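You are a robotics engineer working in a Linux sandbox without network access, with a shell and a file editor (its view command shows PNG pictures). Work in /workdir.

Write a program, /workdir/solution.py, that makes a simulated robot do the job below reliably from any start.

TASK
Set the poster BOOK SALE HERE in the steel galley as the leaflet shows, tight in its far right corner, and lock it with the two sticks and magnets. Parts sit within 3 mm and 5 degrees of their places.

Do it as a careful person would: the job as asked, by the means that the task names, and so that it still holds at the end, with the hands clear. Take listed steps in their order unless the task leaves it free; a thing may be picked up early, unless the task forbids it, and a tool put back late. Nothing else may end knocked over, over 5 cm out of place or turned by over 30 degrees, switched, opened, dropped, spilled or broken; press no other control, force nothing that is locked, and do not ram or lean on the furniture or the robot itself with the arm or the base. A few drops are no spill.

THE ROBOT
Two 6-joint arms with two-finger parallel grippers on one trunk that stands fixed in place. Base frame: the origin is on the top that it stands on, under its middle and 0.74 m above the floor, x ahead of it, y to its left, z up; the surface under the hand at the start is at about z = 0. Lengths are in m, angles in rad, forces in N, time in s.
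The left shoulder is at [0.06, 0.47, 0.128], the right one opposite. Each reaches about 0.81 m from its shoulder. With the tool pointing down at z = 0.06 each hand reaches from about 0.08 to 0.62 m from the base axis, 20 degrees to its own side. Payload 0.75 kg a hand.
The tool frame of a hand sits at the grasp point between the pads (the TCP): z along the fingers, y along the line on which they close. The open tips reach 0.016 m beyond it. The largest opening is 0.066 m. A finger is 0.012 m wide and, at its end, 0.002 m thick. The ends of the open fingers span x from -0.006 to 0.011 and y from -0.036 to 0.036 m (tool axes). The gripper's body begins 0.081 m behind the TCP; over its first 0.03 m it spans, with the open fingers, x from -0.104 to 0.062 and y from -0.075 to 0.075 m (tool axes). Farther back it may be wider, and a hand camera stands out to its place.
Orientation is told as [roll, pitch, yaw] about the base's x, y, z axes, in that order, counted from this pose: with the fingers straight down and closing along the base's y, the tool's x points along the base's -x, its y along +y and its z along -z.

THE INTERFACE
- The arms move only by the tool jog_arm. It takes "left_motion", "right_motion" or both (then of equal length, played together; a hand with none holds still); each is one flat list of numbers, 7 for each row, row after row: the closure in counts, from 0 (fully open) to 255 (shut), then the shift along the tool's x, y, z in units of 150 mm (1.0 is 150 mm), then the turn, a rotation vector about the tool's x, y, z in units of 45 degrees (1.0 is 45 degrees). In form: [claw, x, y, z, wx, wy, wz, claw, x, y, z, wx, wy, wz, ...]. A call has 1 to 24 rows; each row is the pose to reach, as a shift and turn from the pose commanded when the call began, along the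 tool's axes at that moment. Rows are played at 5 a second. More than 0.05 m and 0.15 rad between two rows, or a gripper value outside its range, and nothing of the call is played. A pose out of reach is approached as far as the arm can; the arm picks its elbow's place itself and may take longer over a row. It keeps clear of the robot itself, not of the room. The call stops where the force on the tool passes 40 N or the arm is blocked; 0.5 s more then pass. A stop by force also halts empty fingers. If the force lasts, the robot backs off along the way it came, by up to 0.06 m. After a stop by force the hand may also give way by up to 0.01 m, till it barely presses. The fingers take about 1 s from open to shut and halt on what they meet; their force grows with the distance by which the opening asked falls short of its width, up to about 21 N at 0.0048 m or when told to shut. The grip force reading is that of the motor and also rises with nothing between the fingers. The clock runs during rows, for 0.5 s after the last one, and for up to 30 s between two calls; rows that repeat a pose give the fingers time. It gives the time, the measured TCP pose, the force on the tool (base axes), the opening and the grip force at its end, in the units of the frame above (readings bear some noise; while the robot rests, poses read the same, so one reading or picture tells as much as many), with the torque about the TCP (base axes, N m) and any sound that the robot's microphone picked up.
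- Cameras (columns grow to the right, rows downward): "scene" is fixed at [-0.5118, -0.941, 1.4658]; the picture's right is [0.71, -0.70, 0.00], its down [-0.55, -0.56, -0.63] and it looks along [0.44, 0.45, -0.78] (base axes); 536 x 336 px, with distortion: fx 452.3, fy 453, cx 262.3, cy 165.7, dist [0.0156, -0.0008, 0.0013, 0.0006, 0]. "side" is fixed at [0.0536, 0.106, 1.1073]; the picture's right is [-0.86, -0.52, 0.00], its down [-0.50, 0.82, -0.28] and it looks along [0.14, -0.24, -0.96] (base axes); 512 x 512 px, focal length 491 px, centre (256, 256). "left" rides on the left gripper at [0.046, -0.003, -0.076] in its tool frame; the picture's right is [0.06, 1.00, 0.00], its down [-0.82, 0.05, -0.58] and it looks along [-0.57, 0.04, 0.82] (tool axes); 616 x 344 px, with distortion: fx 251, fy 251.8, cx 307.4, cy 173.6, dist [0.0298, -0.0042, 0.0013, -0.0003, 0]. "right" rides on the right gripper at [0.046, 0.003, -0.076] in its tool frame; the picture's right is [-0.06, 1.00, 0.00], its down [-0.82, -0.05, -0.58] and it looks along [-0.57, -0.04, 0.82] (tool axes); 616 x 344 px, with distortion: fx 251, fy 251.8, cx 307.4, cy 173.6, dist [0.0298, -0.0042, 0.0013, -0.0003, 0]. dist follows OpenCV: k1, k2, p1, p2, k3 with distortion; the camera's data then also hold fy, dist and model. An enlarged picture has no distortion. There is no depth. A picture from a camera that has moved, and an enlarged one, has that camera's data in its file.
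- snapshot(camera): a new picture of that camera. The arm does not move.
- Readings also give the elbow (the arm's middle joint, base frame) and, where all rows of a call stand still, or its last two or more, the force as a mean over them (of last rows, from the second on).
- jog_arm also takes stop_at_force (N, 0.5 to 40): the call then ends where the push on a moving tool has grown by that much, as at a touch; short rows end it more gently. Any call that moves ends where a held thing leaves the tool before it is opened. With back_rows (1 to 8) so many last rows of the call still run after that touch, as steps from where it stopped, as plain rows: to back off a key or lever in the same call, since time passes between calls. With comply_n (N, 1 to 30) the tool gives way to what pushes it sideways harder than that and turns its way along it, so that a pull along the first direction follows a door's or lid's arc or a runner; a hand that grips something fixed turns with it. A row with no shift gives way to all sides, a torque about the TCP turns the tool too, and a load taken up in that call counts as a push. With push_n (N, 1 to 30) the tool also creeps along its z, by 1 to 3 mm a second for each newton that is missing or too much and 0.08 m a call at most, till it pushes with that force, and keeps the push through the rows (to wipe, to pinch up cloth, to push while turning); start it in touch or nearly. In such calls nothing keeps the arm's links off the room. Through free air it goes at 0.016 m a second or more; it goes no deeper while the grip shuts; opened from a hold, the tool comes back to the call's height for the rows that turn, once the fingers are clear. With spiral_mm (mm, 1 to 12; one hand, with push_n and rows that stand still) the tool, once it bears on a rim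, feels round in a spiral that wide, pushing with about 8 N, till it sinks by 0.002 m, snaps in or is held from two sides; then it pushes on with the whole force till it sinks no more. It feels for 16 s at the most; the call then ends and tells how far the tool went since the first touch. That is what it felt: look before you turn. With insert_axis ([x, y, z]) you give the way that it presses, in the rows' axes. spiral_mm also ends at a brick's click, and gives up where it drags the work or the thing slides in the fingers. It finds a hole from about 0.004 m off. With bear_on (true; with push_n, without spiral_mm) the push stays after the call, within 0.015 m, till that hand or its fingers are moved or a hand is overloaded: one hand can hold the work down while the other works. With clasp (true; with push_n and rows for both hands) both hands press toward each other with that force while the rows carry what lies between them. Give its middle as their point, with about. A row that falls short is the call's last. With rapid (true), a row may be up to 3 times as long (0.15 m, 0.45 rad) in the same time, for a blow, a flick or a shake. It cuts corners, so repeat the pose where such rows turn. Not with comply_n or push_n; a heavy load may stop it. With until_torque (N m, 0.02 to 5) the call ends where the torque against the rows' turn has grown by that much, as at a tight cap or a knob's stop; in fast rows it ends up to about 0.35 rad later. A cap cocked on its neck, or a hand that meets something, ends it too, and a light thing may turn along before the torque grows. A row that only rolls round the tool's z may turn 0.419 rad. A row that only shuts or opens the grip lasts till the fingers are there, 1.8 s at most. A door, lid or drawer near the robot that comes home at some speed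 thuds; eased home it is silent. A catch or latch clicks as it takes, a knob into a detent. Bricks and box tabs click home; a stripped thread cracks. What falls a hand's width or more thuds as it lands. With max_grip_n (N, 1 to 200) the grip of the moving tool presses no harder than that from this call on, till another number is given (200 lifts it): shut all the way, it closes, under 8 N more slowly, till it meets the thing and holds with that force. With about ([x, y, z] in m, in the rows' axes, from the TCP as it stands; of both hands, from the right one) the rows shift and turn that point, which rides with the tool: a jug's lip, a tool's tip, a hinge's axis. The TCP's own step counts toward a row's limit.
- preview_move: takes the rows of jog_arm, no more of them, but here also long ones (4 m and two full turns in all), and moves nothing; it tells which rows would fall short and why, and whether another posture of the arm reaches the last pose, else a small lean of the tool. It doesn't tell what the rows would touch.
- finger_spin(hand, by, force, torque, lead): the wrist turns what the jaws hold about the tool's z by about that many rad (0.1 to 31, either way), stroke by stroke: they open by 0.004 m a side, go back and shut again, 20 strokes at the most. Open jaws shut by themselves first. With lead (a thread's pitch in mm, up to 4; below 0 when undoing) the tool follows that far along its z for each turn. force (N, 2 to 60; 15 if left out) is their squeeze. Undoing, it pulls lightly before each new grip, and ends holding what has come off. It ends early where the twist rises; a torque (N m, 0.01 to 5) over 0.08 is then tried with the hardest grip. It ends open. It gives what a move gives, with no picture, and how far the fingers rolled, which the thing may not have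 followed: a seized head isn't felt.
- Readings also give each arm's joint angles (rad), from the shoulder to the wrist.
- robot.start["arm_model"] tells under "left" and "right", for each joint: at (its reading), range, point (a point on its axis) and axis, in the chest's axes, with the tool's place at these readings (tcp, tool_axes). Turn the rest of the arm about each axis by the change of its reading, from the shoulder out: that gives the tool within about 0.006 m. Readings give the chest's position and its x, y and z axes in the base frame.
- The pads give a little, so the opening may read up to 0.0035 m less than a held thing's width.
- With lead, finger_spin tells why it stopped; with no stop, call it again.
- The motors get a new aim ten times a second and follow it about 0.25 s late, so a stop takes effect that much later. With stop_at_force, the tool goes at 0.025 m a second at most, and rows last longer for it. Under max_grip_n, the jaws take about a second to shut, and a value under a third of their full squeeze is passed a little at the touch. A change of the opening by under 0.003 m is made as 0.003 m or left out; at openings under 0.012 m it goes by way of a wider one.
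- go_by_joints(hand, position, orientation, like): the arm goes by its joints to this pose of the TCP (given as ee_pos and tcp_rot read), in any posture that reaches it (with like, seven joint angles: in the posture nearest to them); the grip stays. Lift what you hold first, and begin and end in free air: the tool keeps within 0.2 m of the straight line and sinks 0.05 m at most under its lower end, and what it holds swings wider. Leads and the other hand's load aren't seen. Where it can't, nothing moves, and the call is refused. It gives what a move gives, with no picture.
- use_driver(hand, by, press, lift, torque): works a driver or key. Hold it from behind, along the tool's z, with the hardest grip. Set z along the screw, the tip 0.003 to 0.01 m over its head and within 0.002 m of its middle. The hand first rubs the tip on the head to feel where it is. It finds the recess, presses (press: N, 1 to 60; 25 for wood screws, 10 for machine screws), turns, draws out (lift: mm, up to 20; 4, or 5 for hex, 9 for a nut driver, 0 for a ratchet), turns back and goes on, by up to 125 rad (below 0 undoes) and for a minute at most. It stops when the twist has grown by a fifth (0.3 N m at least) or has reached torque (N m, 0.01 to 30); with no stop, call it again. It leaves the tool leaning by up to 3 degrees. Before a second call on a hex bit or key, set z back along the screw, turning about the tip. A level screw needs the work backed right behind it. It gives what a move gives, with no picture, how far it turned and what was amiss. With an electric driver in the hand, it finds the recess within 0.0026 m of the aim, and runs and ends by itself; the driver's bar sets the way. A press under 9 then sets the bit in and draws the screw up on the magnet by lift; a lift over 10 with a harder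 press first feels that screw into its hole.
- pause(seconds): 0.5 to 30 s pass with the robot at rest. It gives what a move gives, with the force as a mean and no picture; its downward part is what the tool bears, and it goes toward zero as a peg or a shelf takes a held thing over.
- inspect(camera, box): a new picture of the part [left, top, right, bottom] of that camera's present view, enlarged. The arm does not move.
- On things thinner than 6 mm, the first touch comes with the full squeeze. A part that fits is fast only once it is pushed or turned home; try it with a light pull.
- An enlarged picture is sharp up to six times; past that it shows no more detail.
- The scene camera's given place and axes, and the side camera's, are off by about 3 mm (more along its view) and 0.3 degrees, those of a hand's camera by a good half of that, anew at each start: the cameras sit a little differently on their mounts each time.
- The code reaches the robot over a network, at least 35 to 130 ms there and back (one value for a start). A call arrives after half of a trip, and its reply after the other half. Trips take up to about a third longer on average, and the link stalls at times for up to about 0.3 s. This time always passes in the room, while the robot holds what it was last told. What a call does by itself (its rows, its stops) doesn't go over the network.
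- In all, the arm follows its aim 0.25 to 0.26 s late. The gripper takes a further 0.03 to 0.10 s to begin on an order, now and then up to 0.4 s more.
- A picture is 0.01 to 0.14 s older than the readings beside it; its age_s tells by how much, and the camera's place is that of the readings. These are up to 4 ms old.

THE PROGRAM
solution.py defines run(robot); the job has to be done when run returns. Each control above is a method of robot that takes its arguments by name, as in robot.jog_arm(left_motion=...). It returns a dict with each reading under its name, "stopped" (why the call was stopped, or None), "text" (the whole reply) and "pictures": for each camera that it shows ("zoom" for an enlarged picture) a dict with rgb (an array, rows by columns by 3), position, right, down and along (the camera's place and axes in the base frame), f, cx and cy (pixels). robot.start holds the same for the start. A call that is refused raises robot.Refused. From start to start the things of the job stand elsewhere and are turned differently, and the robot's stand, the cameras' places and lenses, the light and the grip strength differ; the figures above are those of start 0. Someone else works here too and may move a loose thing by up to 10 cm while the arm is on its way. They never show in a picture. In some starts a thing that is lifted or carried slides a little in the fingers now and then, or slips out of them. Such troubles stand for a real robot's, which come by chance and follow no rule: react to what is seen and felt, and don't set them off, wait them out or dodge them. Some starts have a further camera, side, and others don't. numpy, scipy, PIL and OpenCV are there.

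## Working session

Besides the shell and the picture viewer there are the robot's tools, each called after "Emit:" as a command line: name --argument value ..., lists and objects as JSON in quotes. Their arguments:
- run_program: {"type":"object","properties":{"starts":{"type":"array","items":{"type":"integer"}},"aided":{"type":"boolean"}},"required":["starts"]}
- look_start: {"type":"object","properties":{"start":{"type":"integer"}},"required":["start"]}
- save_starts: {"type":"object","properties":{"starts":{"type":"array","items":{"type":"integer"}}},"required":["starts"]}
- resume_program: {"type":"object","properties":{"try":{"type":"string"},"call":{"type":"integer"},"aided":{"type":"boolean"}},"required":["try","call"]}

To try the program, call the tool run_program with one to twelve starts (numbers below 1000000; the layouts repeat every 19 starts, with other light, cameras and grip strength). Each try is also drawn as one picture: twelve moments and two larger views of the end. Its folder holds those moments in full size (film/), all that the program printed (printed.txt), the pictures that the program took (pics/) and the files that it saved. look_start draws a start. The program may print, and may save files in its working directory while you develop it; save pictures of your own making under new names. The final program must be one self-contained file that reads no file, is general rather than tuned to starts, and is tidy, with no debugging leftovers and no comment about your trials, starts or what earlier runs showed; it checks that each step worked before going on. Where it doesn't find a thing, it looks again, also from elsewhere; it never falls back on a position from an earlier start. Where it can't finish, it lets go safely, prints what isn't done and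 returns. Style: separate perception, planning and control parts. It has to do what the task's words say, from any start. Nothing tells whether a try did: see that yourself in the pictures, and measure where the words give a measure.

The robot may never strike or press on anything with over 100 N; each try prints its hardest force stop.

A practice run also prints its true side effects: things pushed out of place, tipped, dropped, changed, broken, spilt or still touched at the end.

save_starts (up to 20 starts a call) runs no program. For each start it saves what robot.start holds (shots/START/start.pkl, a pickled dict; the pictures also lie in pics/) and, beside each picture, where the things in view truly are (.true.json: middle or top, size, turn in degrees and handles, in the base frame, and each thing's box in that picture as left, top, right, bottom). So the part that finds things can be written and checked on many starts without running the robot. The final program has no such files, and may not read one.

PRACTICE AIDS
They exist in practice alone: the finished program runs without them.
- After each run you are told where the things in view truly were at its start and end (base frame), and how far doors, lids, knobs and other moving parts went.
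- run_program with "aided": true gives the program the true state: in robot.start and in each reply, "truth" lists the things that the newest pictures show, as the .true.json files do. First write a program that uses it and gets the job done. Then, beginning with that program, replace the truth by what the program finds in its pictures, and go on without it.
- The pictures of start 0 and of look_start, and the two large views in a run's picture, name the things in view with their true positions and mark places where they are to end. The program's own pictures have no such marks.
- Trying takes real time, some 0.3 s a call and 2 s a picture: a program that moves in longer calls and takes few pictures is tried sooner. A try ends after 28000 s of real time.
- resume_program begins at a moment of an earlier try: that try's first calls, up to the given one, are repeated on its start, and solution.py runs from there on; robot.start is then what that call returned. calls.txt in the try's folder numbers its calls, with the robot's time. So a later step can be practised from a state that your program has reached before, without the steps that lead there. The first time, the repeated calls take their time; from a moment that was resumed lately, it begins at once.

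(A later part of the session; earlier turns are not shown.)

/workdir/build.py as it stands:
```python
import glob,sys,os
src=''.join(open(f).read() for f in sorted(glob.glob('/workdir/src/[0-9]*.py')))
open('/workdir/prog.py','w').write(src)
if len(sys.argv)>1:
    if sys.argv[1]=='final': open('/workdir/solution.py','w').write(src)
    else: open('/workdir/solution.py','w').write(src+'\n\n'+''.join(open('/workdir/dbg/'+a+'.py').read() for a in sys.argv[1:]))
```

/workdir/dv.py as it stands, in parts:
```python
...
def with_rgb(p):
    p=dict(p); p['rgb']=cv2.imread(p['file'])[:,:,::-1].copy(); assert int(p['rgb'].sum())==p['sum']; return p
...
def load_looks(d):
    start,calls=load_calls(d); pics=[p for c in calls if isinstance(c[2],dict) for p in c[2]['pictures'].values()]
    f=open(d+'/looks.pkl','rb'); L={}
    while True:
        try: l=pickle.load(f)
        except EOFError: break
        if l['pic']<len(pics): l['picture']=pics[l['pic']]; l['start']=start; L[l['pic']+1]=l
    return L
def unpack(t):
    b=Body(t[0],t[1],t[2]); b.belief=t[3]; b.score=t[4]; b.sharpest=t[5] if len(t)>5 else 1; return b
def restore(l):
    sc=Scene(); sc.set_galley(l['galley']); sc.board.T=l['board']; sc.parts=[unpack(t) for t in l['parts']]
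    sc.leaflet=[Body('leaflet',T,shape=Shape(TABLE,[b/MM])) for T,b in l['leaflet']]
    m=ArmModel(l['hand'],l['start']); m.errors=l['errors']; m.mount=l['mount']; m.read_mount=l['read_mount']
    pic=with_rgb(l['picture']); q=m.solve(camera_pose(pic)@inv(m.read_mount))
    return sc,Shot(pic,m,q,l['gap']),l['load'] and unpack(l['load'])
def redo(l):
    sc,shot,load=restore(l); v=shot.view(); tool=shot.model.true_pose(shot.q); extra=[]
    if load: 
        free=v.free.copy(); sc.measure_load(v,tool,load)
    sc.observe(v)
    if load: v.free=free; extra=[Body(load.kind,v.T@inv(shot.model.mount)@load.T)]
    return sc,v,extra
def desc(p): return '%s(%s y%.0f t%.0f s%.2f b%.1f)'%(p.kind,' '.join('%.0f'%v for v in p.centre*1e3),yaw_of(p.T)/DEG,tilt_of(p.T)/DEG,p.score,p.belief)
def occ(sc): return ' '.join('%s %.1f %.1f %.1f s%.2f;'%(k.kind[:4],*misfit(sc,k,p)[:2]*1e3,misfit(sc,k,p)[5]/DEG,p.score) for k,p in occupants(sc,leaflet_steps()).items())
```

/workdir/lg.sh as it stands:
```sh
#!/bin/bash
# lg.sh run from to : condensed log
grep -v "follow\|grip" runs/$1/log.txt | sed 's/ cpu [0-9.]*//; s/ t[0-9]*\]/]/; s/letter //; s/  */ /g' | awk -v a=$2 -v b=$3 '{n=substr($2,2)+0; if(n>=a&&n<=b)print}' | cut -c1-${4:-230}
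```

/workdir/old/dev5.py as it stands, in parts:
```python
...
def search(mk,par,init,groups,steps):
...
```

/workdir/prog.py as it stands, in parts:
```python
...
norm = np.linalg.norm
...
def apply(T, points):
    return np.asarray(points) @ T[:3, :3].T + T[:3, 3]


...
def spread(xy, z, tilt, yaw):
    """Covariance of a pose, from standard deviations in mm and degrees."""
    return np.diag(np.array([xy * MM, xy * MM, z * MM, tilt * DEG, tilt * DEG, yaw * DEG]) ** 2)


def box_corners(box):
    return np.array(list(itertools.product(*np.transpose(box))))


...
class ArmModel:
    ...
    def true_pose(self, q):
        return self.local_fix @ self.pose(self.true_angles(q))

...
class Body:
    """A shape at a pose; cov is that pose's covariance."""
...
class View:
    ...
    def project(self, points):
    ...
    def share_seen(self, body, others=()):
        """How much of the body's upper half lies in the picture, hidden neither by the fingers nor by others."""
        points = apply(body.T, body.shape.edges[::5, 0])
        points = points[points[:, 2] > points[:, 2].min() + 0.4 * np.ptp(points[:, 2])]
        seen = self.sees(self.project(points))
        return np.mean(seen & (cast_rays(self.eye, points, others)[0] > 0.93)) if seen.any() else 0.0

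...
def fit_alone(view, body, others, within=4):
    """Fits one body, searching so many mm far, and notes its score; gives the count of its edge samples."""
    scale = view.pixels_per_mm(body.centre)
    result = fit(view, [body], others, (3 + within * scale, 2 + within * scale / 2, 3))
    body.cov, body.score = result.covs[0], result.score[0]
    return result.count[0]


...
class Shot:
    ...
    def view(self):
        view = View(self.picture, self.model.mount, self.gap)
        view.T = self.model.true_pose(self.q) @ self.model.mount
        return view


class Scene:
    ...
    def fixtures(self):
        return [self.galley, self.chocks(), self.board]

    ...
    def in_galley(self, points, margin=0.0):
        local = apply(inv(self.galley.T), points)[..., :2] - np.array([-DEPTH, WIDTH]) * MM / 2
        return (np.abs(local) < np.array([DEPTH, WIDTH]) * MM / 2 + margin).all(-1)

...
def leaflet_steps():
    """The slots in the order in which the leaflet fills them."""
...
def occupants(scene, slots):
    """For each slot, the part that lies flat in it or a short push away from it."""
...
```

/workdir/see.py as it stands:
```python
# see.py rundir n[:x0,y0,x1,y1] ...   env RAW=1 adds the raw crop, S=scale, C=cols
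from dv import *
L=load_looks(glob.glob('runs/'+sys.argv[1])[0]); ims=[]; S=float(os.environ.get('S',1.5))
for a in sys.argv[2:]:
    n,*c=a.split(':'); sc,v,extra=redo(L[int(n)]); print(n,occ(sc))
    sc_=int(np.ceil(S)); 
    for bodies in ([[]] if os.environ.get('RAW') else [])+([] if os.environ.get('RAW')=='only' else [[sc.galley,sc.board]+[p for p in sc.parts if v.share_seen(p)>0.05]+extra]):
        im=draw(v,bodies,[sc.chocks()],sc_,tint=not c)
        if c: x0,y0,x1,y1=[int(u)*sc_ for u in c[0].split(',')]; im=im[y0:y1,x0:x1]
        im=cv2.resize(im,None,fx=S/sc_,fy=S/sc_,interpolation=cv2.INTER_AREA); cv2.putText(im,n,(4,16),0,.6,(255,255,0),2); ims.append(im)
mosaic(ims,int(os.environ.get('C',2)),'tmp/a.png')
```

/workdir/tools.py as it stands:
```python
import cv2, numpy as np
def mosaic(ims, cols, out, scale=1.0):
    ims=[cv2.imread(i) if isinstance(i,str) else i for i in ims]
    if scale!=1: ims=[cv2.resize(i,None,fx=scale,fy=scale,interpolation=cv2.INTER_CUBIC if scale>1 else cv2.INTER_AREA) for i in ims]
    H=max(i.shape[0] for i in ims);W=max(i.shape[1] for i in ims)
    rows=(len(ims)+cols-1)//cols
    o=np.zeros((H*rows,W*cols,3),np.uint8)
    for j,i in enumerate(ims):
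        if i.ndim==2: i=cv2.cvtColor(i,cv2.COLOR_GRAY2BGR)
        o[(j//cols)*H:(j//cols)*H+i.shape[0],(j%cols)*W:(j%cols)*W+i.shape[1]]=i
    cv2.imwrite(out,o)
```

```bash
cd /workdir && cat > st.py <<'E'
# st.py run n : state (occupants) after look n
from dv import *
L=load_looks(glob.glob('runs/'+sys.argv[1])[0])
for n in map(int,sys.argv[2:]):
    sc,v,extra=redo(L[n]); print(n,occ(sc)); print('    ',[desc(p) for p in sc.parts if p not in occupants(sc,leaflet_steps()).values() and sc.in_galley(p.centre,0.02)])
E
python st.py 011_start2 98 99; python st.py 011_start4 117 118; S=1.1 python see.py 011_start2 98 99 >/dev/null; cp tmp/a.png tmp/b.png; S=1.1 python see.py 011_start4 117 118 >/dev/null; python -c "
import cv2,numpy as np
cv2.imwrite('tmp/a.png',np.vstack([cv2.imread('tmp/b.png'),cv2.imread('tmp/a.png')]))"
```

```text
98 B 0.3 0.2 0.1 s0.83; O 0.3 -0.0 -0.2 s0.83; O 0.4 0.0 0.0 s0.82; K 0.4 0.3 -0.2 s0.86; S 0.0 -0.3 0.1 s0.85; A 0.1 -0.0 0.0 s0.90; L 0.1 -0.0 0.0 s0.94; E 0.2 0.1 -0.2 s0.91; stri -0.1 -0.5 -0.0 s0.00; H -0.1 -0.3 -0.1 s0.85; E -0.0 -0.1 0.1 s0.98;
     ['strip(392 -15 21 y-89 t0 s0.63 b2.5)']
99 B 0.3 0.2 0.1 s0.83; O 0.3 0.0 -0.1 s0.87; O 0.3 0.1 -0.1 s0.85; K 0.4 0.4 -0.2 s0.80; S 0.0 -0.3 0.1 s0.85; A 0.0 0.0 -0.2 s0.84; L -0.1 0.2 -0.1 s0.95; E -0.1 0.3 0.1 s0.82; stri 0.9 -0.1 1.0 s0.67; H -0.1 -0.3 -0.1 s0.85; E -0.3 -0.0 0.0 s0.99; R -13.7 -0.0 -0.1 s0.94;
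     ['strip(392 -15 21 y-89 t0 s0.50 b2.5)']
117 B -0.3 -0.2 0.1 s0.94; O -0.3 -0.2 -0.4 s0.94; O 0.1 -0.6 -0.5 s0.73; K 0.2 -0.5 -0.3 s0.81; stri 0.4 -0.4 0.3 s0.82; S -0.4 -0.3 0.1 s0.85; A -0.2 -0.6 -0.3 s0.92; L 0.2 -0.5 0.2 s0.92; E -0.1 -0.5 -0.2 s0.89; stri 0.9 -0.6 0.2 s0.78; H -0.4 -0.7 0.1 s0.91; E -0.4 -0.5 -0.0 s0.93; R -0.3 -0.8 -0.1 s0.92; E -14.3 -0.4 -0.1 s0.94;
     []
118 B -0.3 -0.2 0.1 s0.94; O 0.2 -0.3 -0.3 s0.98; O 0.3 -0.4 -0.3 s0.95; K 0.2 -0.2 -0.3 s0.87; stri 0.7 -0.3 0.1 s0.97; S -0.4 -0.3 0.1 s0.85; A 0.2 -0.5 -0.1 s0.95; L 0.2 -0.4 0.0 s0.98; E 0.1 -0.3 -0.1 s0.96; H -0.4 -0.7 0.1 s0.91; E -0.1 -0.6 0.1 s0.94; R -0.0 -0.6 -0.0 s0.78; E -14.3 -0.4 0.1 s0.87;
     ['strip(345 -121 21 y-89 t0 s0.77 b3.2)']
```

View /workdir/tmp/a.png

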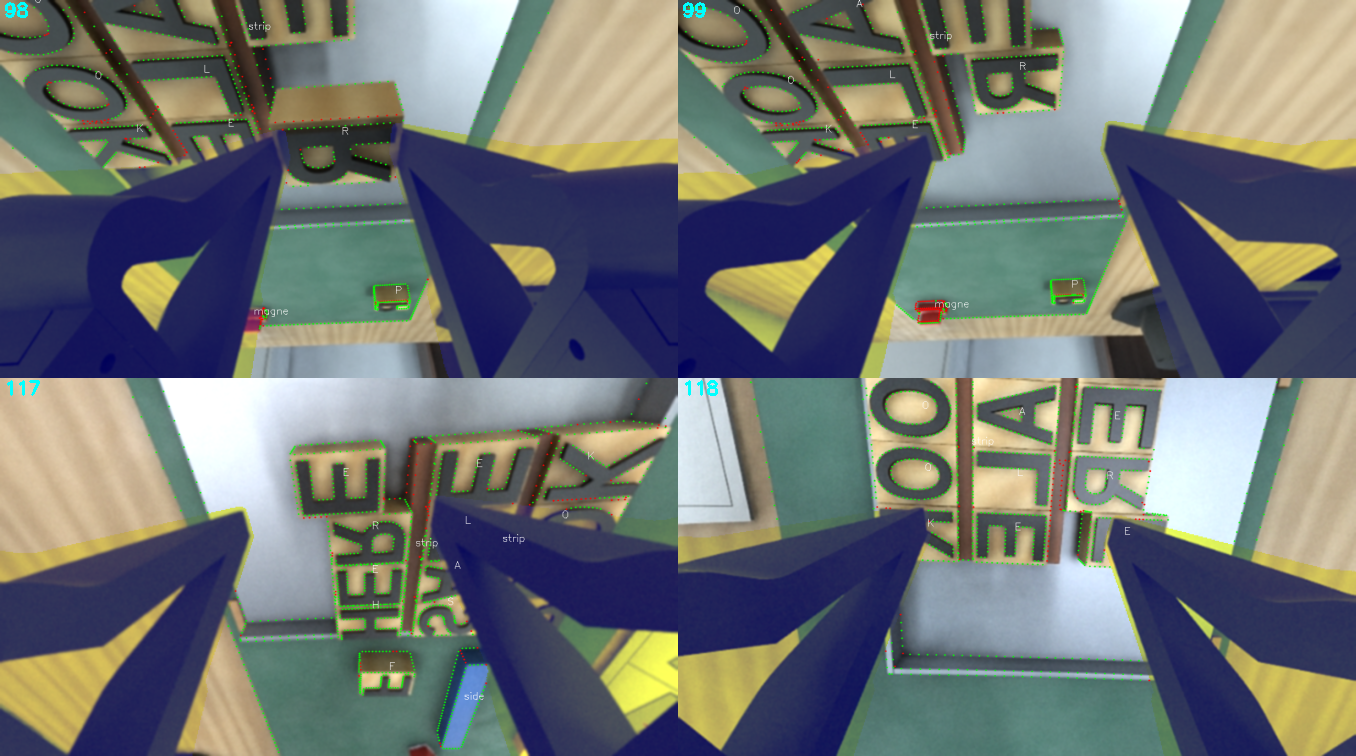

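```bash
cd /workdir && ./lg.sh 011_start3 116 139 190 | sed 's/fix \[[^]]*\] [0-9.]* //'; grep -n "^\[56[5-8]" runs/011_start3/log.txt | grep -v "plan\|look" | cut -c1-150
```

```text
[478 p116] look r | H -0.2 -0.6 0.5 s0.75; E -0.0 -0.5 -0.1 s0.75; R 0.0 -0.3 -0.1 s0.81;
[478 p116] plan 4 (E) of HERE FETCH left cost 1.1 E(278 116 21 y-21 t0 s0.93 b0.0) w 42 gap 64 lean -14
[482 p117] look l | H -0.2 -0.6 0.5 s0.75; E -0.0 -0.5 -0.1 s0.75; R 0.0 -0.3 -0.1 s0.81;
[482 p117] plan 4 (E) of HERE FETCH left cost 0.3 E(278 115 21 y-21 t0 s0.97 b0.0) w 42 gap 63 lean -14
[489 p118] look l load [-0.6 0.1 0.8] [-0.2 -0.2 -0.2] s0.89 | H -0.2 -0.6 0.5 s0.75; E -0.0 -0.5 -0.1 s0.75; R 0.0 0.1 0.0 s0.89;
[496 p119] look l | E -0.3 0.2 -0.1 s0.87; R -0.2 0.1 -0.0 s0.92; E -10.5 0.2 0.4 s0.97;
[496 p119] plan 4 (E) of HERE PUSH right cost 0.8 [1. 0. 0.] gap 16 lean 26 ['E']
[499 p120] look r | E -0.2 0.2 0.3 s0.64; R -0.2 -0.1 0.0 s0.75; E -10.4 0.1 0.3 s0.86;
[499 p120] plan 4 (E) of HERE PUSH right cost 0.0 [1. 0. 0.] gap 16 lean 26 ['E']
[505 p121] look r | E -0.0 -0.4 0.7 s0.74; R 0.1 -0.4 -0.1 s0.75; E 0.3 0.0 -0.1 s0.79;
[505 p121] plan 1 (S) of SALE LOOK right cost 0.7
[507 p122] look r | E -0.0 -0.2 0.4 s0.92; R 0.1 -0.4 -0.1 s0.75; E 0.3 0.0 -0.1 s0.79;
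[507 p122] plan the foot stick FETCH right cost 0.8 foot stick(466 -333 17 y79 t0 s0.94 b0.1) w 20 gap 44 lean -0
[510 p123] look r | E -0.0 -0.2 0.4 s0.92; R 0.1 -0.4 -0.1 s0.75; E 0.3 0.0 -0.1 s0.79;
[510 p123] plan the foot stick FETCH right cost 0.0 foot stick(465 -332 17 y79 t0 s0.92 b1.1) w 20 gap 44 lean -0
[517 p124] look r load [ 1.4 0.1 -0.2] [ 0.4 0.4 -0.7] s0.92 | E 0.0 -0.2 0.2 s0.77; R 0.1 -0.4 -0.1 s0.75; E 0.3 0.0 -0.1 s0.79;
[525 p125] look r | R -0.1 0.1 -0.2 s0.89; E 0.0 0.6 -0.2 s0.93; foot -13.5 0.4 -0.2 s0.96;
[525 p125] plan the foot stick PUSH right cost 0.8 [1. 0. 0.] gap 60 lean 26 ['foot stick']
[527 p126] look r | R -0.0 -0.0 -0.1 s0.77; E 0.1 0.4 -0.4 s0.74; foot -13.5 0.2 -0.3 s0.57;
[527 p126] plan the foot stick PUSH right cost 0.0 [1. 0. 0.] gap 60 lean 26 ['foot stick']
[533 p127] look r | R 0.2 -0.4 -0.2 s0.78; E 0.5 -0.1 -0.6 s0.72; foot 0.0 -0.3 -0.3 s0.60;
[533 p127] plan the foot stick LOOK right cost 0.7
[535 p128] look r | R 0.2 -0.2 -0.0 s0.90; E 0.2 0.1 -0.0 s0.93; foot 0.4 -0.2 -0.0 s0.94;
[535 p128] plan the side stick FETCH right cost 1.1 side stick(382 -217 17 y-93 t0 s0.85 b2.1) w 20 gap 33 lean 14
[538 p129] look r | R 0.2 -0.2 -0.0 s0.90; E 0.2 0.1 -0.0 s0.93; foot 0.4 -0.2 -0.0 s0.94;
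[538 p129] plan the side stick FETCH right cost 0.3 side stick(382 -217 17 y-93 t0 s0.99 b2.1) w 20 gap 33 lean 14
[544 p130] look r load [-2.5 0.4 1. ] [-0.2 -0.3 -0.7] s0.96 | R 0.2 -0.2 -0.1 s0.85; E 0.2 0.2 -0.1 s0.84; foot 0.7 -0.1 0.1 s0.86;
[551 p131] look r GONE strip(334 -57 21 y96 t0 s0.33 b2.0) | E 0.2 0.2 -0.1 s0.93; foot 1.1 -0.1 0.0 s0.99; side -0.1 18.0 -0.4 s0.96;
[553 p132] look r | E 0.2 0.1 -0.1 s0.79; foot 1.1 -0.1 0.0 s0.99; side 0.1 18.0 -0.4 s0.88;
[555 p133] look r | E 0.1 0.1 -0.1 s0.82; foot 0.7 -0.7 -0.2 s0.74; side 0.1 18.0 -0.4 s0.94;
[557 p134] look r NEW E(350 -23 24 y-89 t0 s0.73 b0.0) | E 0.1 0.1 -0.0 s0.93; foot 0.5 -0.3 0.0 s0.82; side 0.0 18.0 -0.4 s0.91;
[559 p135] look r | E 0.1 0.2 -0.0 s0.93; foot 0.4 -0.3 0.0 s0.89; side 0.0 18.1 -0.4 s0.93;
[561 p136] look r | E 0.1 0.2 -0.0 s0.93; foot 0.4 -0.3 0.0 s0.89; side 0.1 18.1 -0.4 s0.90;
[563 p137] look r | E 0.1 0.2 0.0 s0.93; foot 0.1 6.2 -0.1 s0.60; side 0.1 18.1 -0.5 s0.81;
[563 p137] plan the strip after SALE RELAY right cost 22.3 E(350 -23 25 y-89 t0 s0.67 b0.0) w 30 gap 36 lean 21
[565 p138] look r | E 0.2 0.2 -0.0 s0.98; foot 0.1 6.2 -0.1 s0.60; side 0.0 18.1 -0.4 s0.89;
[565 p138] plan the strip after SALE RELAY right cost 21.8 E(350 -23 25 y-89 t0 s0.67 b0.0) w 30 gap 36 lean 21
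[568 p138] RECOVER "something is in the hand's way"
[571 p139] look r | E 0.3 -0.0 -0.1 s0.98; foot 0.1 6.2 -0.1 s0.60; side 0.0 18.0 -0.3 s0.92;
[571 p139] plan the strip after BOOK PUSH right cost 1.4 [1. 0. 0.] gap 60 lean 30 ['strip', 'foot stick']
610:[566 p138 t1054]    follow r [ -0.3  -0.5 -22.3] to [343.9 -22.9  48. ] miss [-0.2 -0.9  0.5] rot 0.3  gap 36.0
611:[567 p138 t1056]    follow r [  0.2   0.9 -24.5] to [343.9 -22.9  24. ] miss [-0.3  5.4 11.9] rot 1.5  gap 35.9
612:[568 p138 t1057]    follow r [  0.5  -5.  -11.9] to [343.9 -22.9  24. ] miss [-0.5  5.2 11.8] rot 1.5  gap 35.9
613:[568 p138 t1057] RECOVER "something is in the hand's way"
```

```bash
cd /workdir && RAW=1 S=1.1 python see.py 011_start3 130 131 134 | cut -c1-400
```

```text
130 B 0.2 -0.0 0.8 s0.92; O 0.1 -0.0 -0.2 s0.96; O 0.2 0.0 -0.2 s0.91; K 0.2 1.1 -0.2 s0.87; stri -0.4 -0.6 -0.1 s0.79; S 0.1 0.1 -0.1 s0.84; A 0.2 0.0 -0.1 s0.83; L 0.3 0.1 0.2 s0.94; E 0.9 1.0 -0.3 s0.87; stri -6.7 12.3 5.7 s0.57; H 0.2 -0.2 -0.1 s0.94; E 0.2 -0.1 0.1 s0.93; R 0.2 -0.2 -0.1 s0.85; E 0.2 0.2 -0.1 s0.84; foot 0.7 -0.1 0.1 s0.86;
131 B 0.2 -0.0 0.8 s0.92; O 0.1 -0.0 -0.2 s0.96; O 0.4 -0.0 -0.0 s0.93; K 0.7 1.1 -0.3 s0.84; stri -0.4 -0.6 -0.1 s1.00; S 0.1 0.1 0.2 s0.85; A 0.2 -0.0 -0.2 s0.83; L 0.3 -0.0 0.0 s0.90; E 0.6 1.2 -0.1 s0.77; H 0.1 -0.3 0.0 s0.88; E 0.1 -0.2 -0.1 s0.94; R 0.2 -0.3 -0.3 s0.87; E 0.2 0.2 -0.1 s0.93; foot 1.1 -0.1 0.0 s0.99; side -0.1 18.0 -0.4 s0.96;
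134 B 0.1 -0.2 0.3 s0.83; O 0.3 -0.1 -0.3 s0.98; O 0.4 -0.0 -0.1 s0.98; K 0.5 1.1 -0.0 s0.98; stri 1.5 -0.1 -0.1 s0.95; S 0.2 -0.1 0.5 s0.79; A 0.2 -0.0 -0.1 s0.91; L 0.2 -0.0 0.0 s0.94; E 0.2 1.2 -0.1 s0.92; H 0.1 -0.4 -0.0 s0.88; E 0.1 -0.2 -0.1 s0.97; R 0.2 -0.2 -0.3 s0.98; E 0.1 0.1 -0.0 s0.93; foot 0.5 -0.3 0.0 s0.82; side 0.0 18.0 -0.4 s0.91;
```

View /workdir/tmp/a.png

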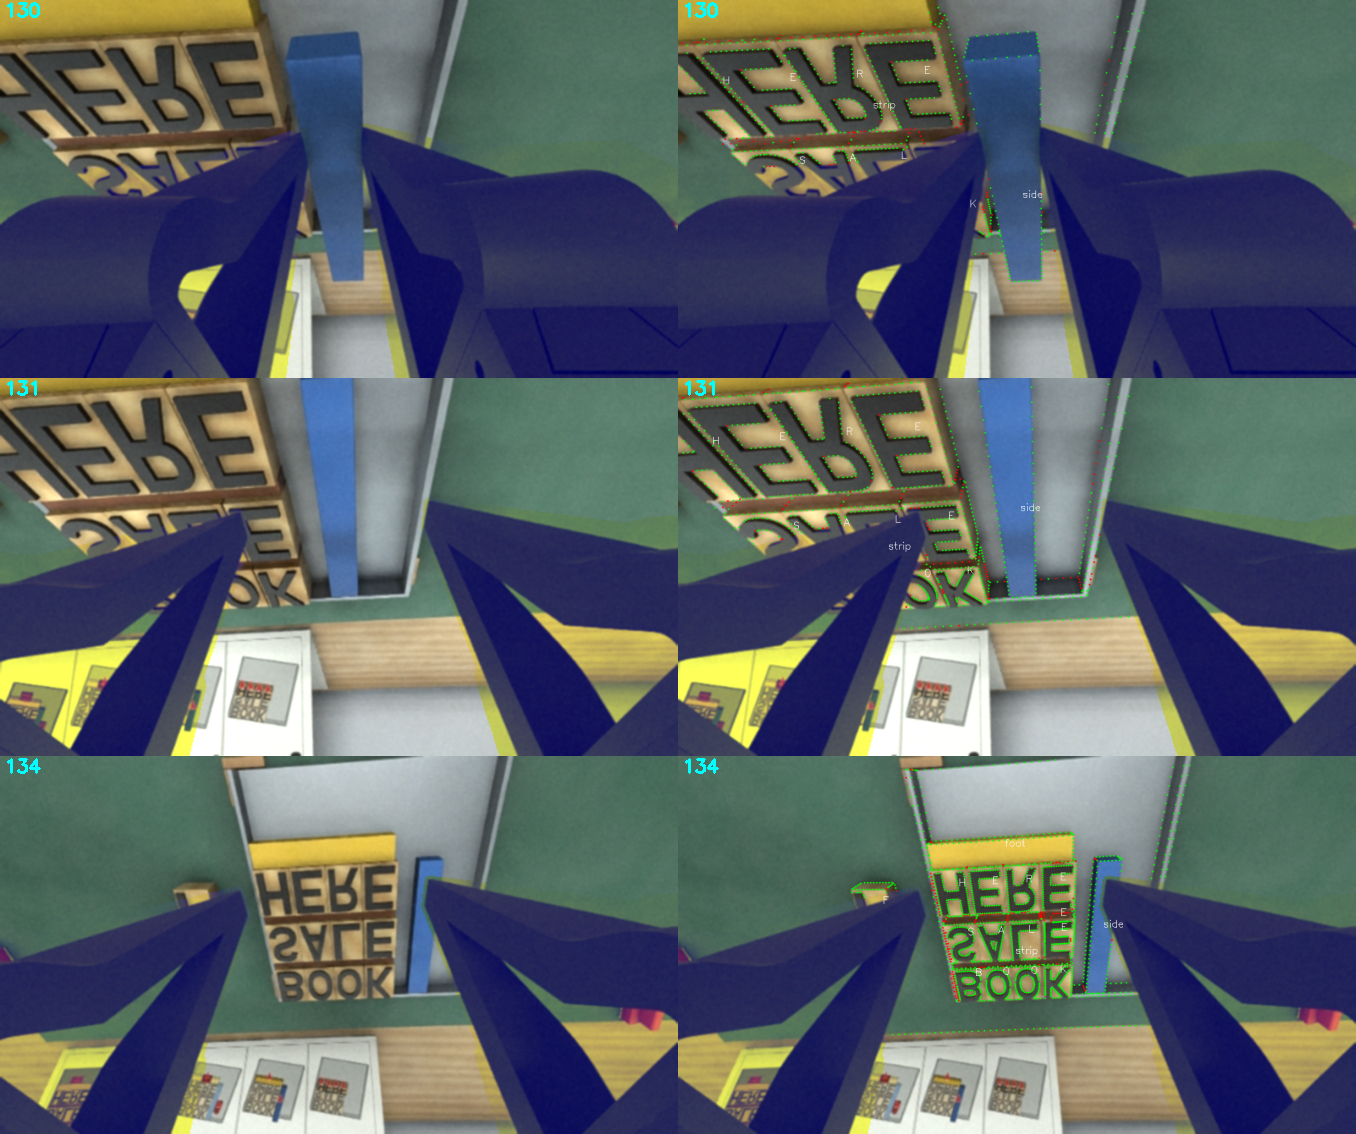

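```bash
cd /workdir && RAW=1 S=2.2 C=4 python see.py 011_start0 146:230,20,380,190 147:230,20,380,190 148:230,20,380,190 149:230,20,380,190 152:230,20,380,190 160:230,20,380,190 | cut -c1-10
```

```text
146 B -0.2
147 B -0.2
148 B -0.2
149 B -0.2
152 B 0.1 
160 B 0.1 
```

View /workdir/tmp/a.png

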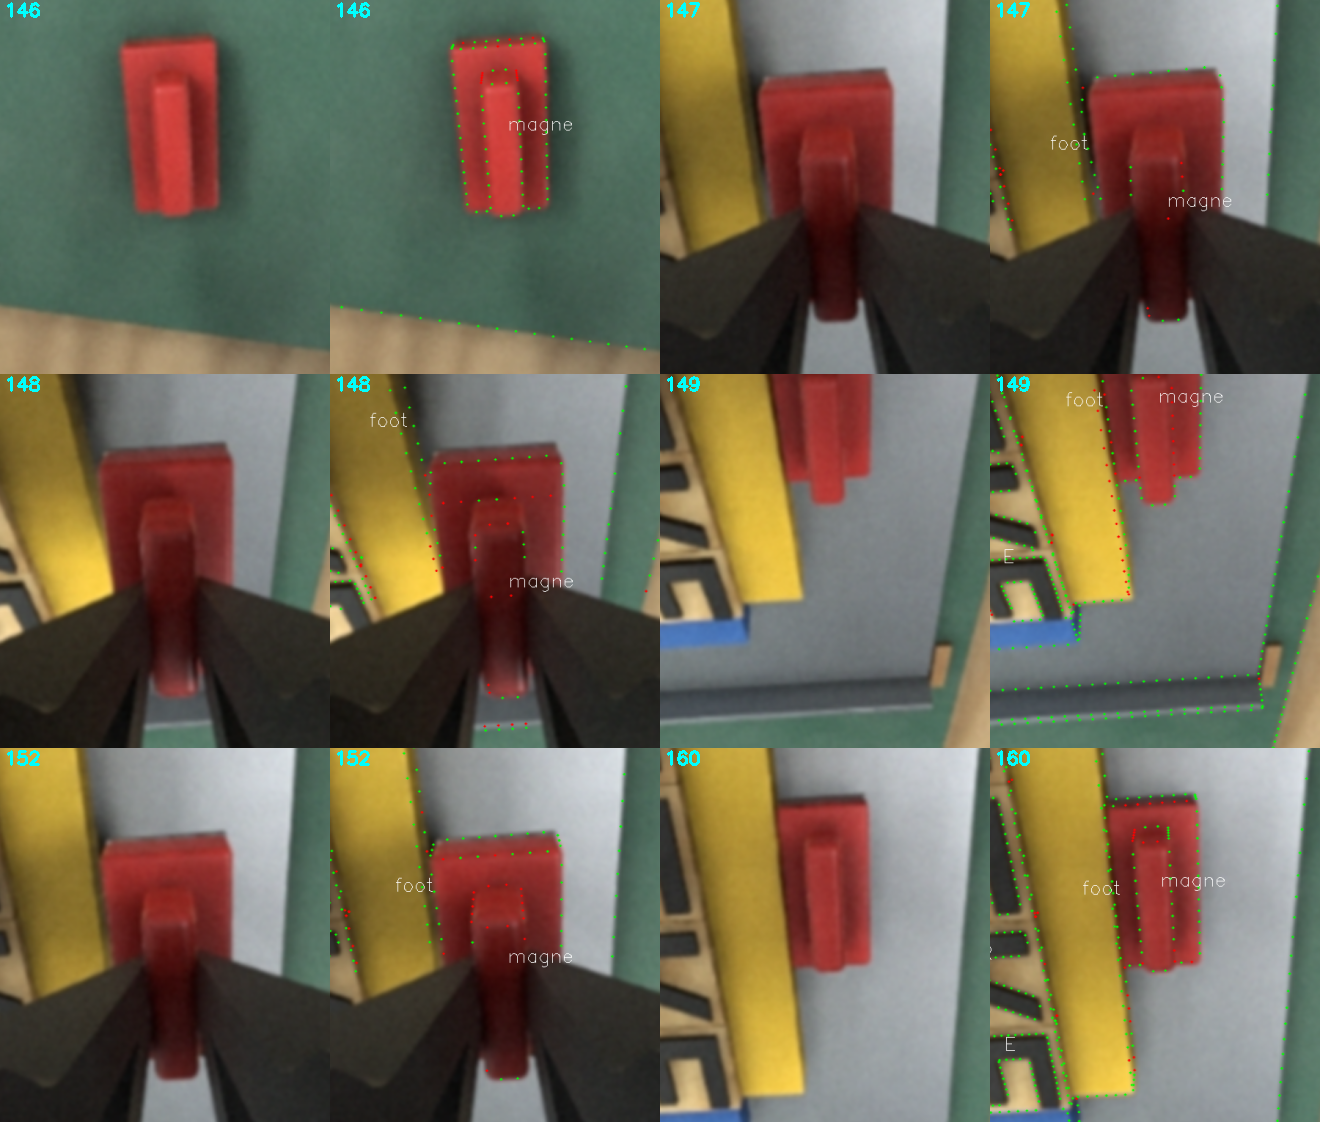

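```bash
cd /workdir && cat > t10.py <<'E'
from dv import *
L=load_looks('runs/011_start0'); ims=[]
def wire(v,b,S=6,r=62):
    im=cv2.resize(np.clip(v.rgb[:,:,::-1]*1.5,0,255).astype(np.uint8),None,fx=S,fy=S,interpolation=cv2.INTER_CUBIC)
    for box,_ in b.shape.faces:
        c=apply(b.T,box_corners(box)); p=(v.project(c)+.5)*S-.5
        for i in range(8):
            for k in (1,2,4):
                if i&k==0:
                    for s in np.linspace(0,1,9): cv2.circle(im,tuple((p[i]*(1-s)+p[i|k]*s).round().astype(int).tolist()),1,(255,255,0),-1)
    cx,cy=np.clip(v.project(b.centre).astype(int),r,v.size-r); return im[(cy-r)*S:(cy+r)*S,(cx-int(r*.6))*S:(cx+int(r*.6))*S]
for n in map(int,sys.argv[1:]):
    sc,shot,load=restore(L[n])
    if load:
        v=shot.view(); b=Body('magnet',shot.model.true_pose(shot.q)@load.T); ims.append(cv2.resize(wire(v,b,6,75),(444,744)))
    else:
        sc,v,_=redo(L[n]); b=min([p for p in sc.parts if p.kind=='magnet'],key=lambda p:norm(p.centre-v.eye)); ims.append(wire(v,b))
mosaic(ims,3,'tmp/a.png')
E
python t10.py 146 154 147 155 150 160
```

```text
(no output)
```

View /workdir/tmp/a.png

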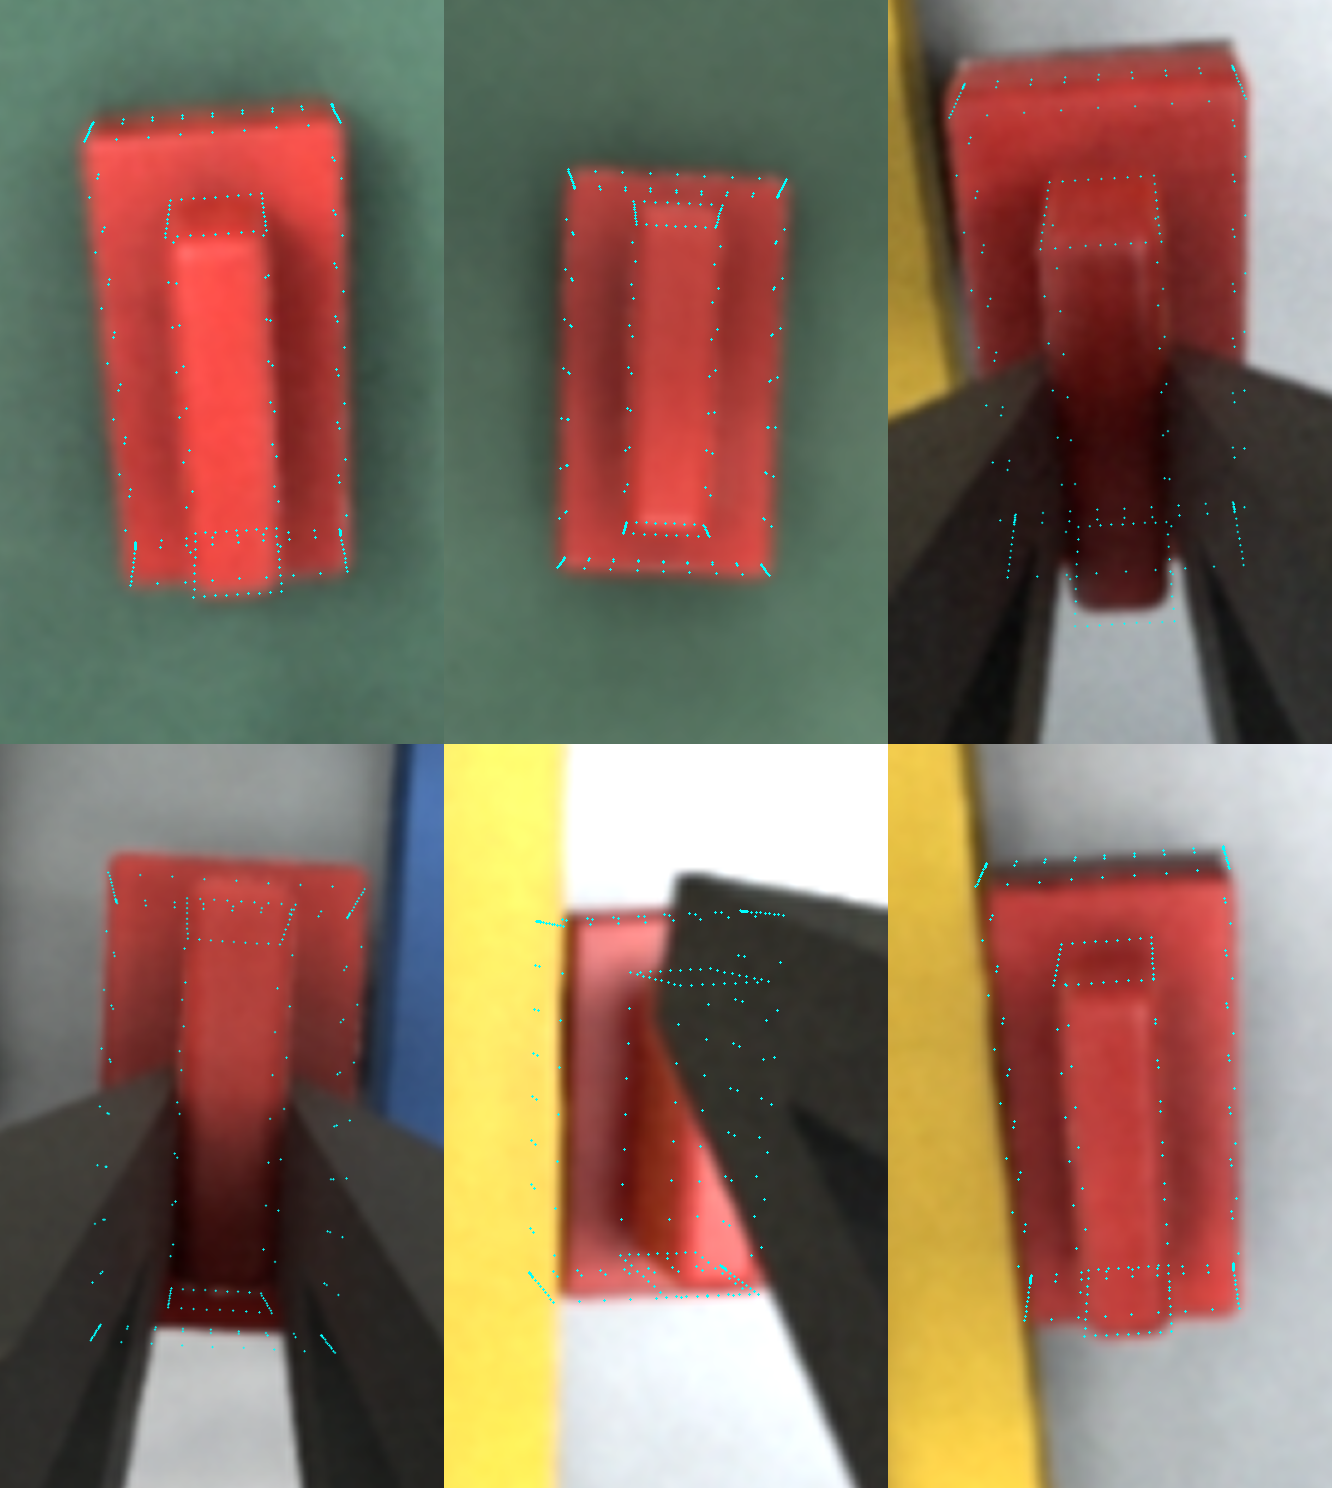

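```bash
cd /workdir && cat > t11.py <<'E'
from dv import *
# closest oblique views of magnets
ims=[];C=[]
for s in (0,2,3,4):
    L=load_looks(f'runs/011_start{s}')
    for n,l in L.items():
        pic=l['picture']; eye=np.array(pic['position'])
        for t in l['parts']:
            if t[0]=='magnet' and t[1][2,3]<0.03:
                d=eye-t[1][:3,3]; r=norm(d); C.append((r/ (norm(d[:2])/r)**1.5,s,n,t))
C.sort(key=lambda c:c[0]); LL={}
for _,s,n,t in C[:150]:
    LL.setdefault(s,load_looks(f'runs/011_start{s}')); sc,shot,load=restore(LL[s][n]); v=shot.view(); b=unpack(t)
    if v.share_seen(b,[p for p in sc.parts if norm(p.centre-b.centre)>1e-4])<0.95: continue
    b.cov=spread(3,1,1,3); fit_alone(v,b,sc.fixtures(),2); S=8; r=24
    im=cv2.resize(np.clip(with_rgb(LL[s][n]['picture'])['rgb'][:,:,::-1]*1.5,0,255).astype(np.uint8),None,fx=S,fy=S,interpolation=cv2.INTER_CUBIC)
    for box,_ in b.shape.faces:
        for p in (v.project(apply(b.T,box_corners(box)))+.5)*S-.5: cv2.circle(im,tuple(p.round().astype(int).tolist()),2,(255,255,0),-1)
    cx,cy=np.clip(v.project(b.centre).astype(int),r+8,v.size-r-8); ims.append(im[(cy-r)*S:(cy+r)*S,(cx-r-4)*S:(cx+r+4)*S])
    if len(ims)==6: break
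mosaic(ims,3,'tmp/a.png')
E
python t11.py
```

```text
(no output)
```

View /workdir/tmp/a.png

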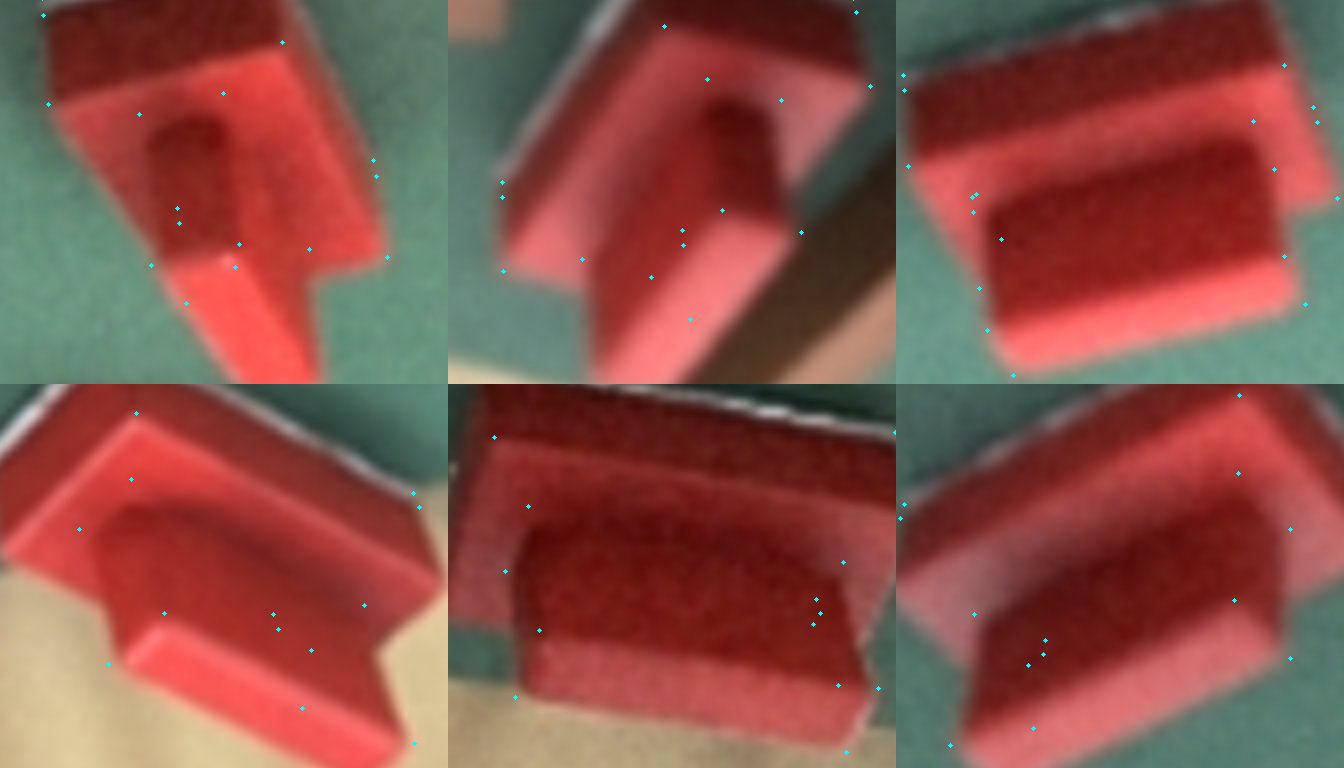

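```bash
cd /workdir && grep -h -o "p[0-9]* t[0-9]*\]   look . .*load \[[^]]*\] \[[^]]*\] s[0-9.]*" runs/011_start*/log.txt | python -c "
import sys,re,numpy as np
R=[]
for l in sys.stdin:
    m=re.search(r'load \[([^]]*)\] \[([^]]*)\] s([0-9.]*)',l); v=np.array(m[1].split()+m[2].split()+[m[3]],float); R.append(v)
    if np.abs(v[:3]).max()>3 or np.abs(v[3:6]).max()>2 or v[6]<.8: print(l.split()[0],v)
R=np.array(R); print(len(R),R.mean(0).round(2),R.std(0).round(2))"; grep -h "grip 0 " runs/011_start*/log.txt | awk '{print int($NF+0.5)}' | sort -n | uniq -c | tr '\n' ';'; echo; grep -c . runs/011_start0/log.txt; head -5 runs/011_start0/calls.txt | cut -c1-200
```

```text
p137 [ 3.4  -0.1  -0.3  -0.   -0.4   0.1   0.96]
p147 [ 0.8  -0.   -0.1  -0.1  26.7  -1.4   0.79]
p148 [-2.7   0.2   3.2   0.2  -2.    1.    0.68]
p152 [ 0.2   0.    0.8  -0.1   5.9  -0.6   0.64]
p69 [-0.8   0.1   0.2  -1.3   0.7  -0.3   0.75]
p85 [-0.1  -0.    0.2   0.3   0.1   0.2   0.76]
p50 [-4.7   0.2   2.6  -0.3   5.2  -0.5   0.78]
70 [ 0.03 -0.01 -0.02 -0.17  0.52 -0.14  0.87] [1.43 0.11 0.73 0.43 3.32 0.32 0.06]
     12 7;      4 19;      1 29;     52 41;
725
1 0.8 s go_by_joints
2 1.6 s go_by_joints
3 5.8 s jog_arm
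4 9.7 s jog_arm
5 9.8 s snapshot
```

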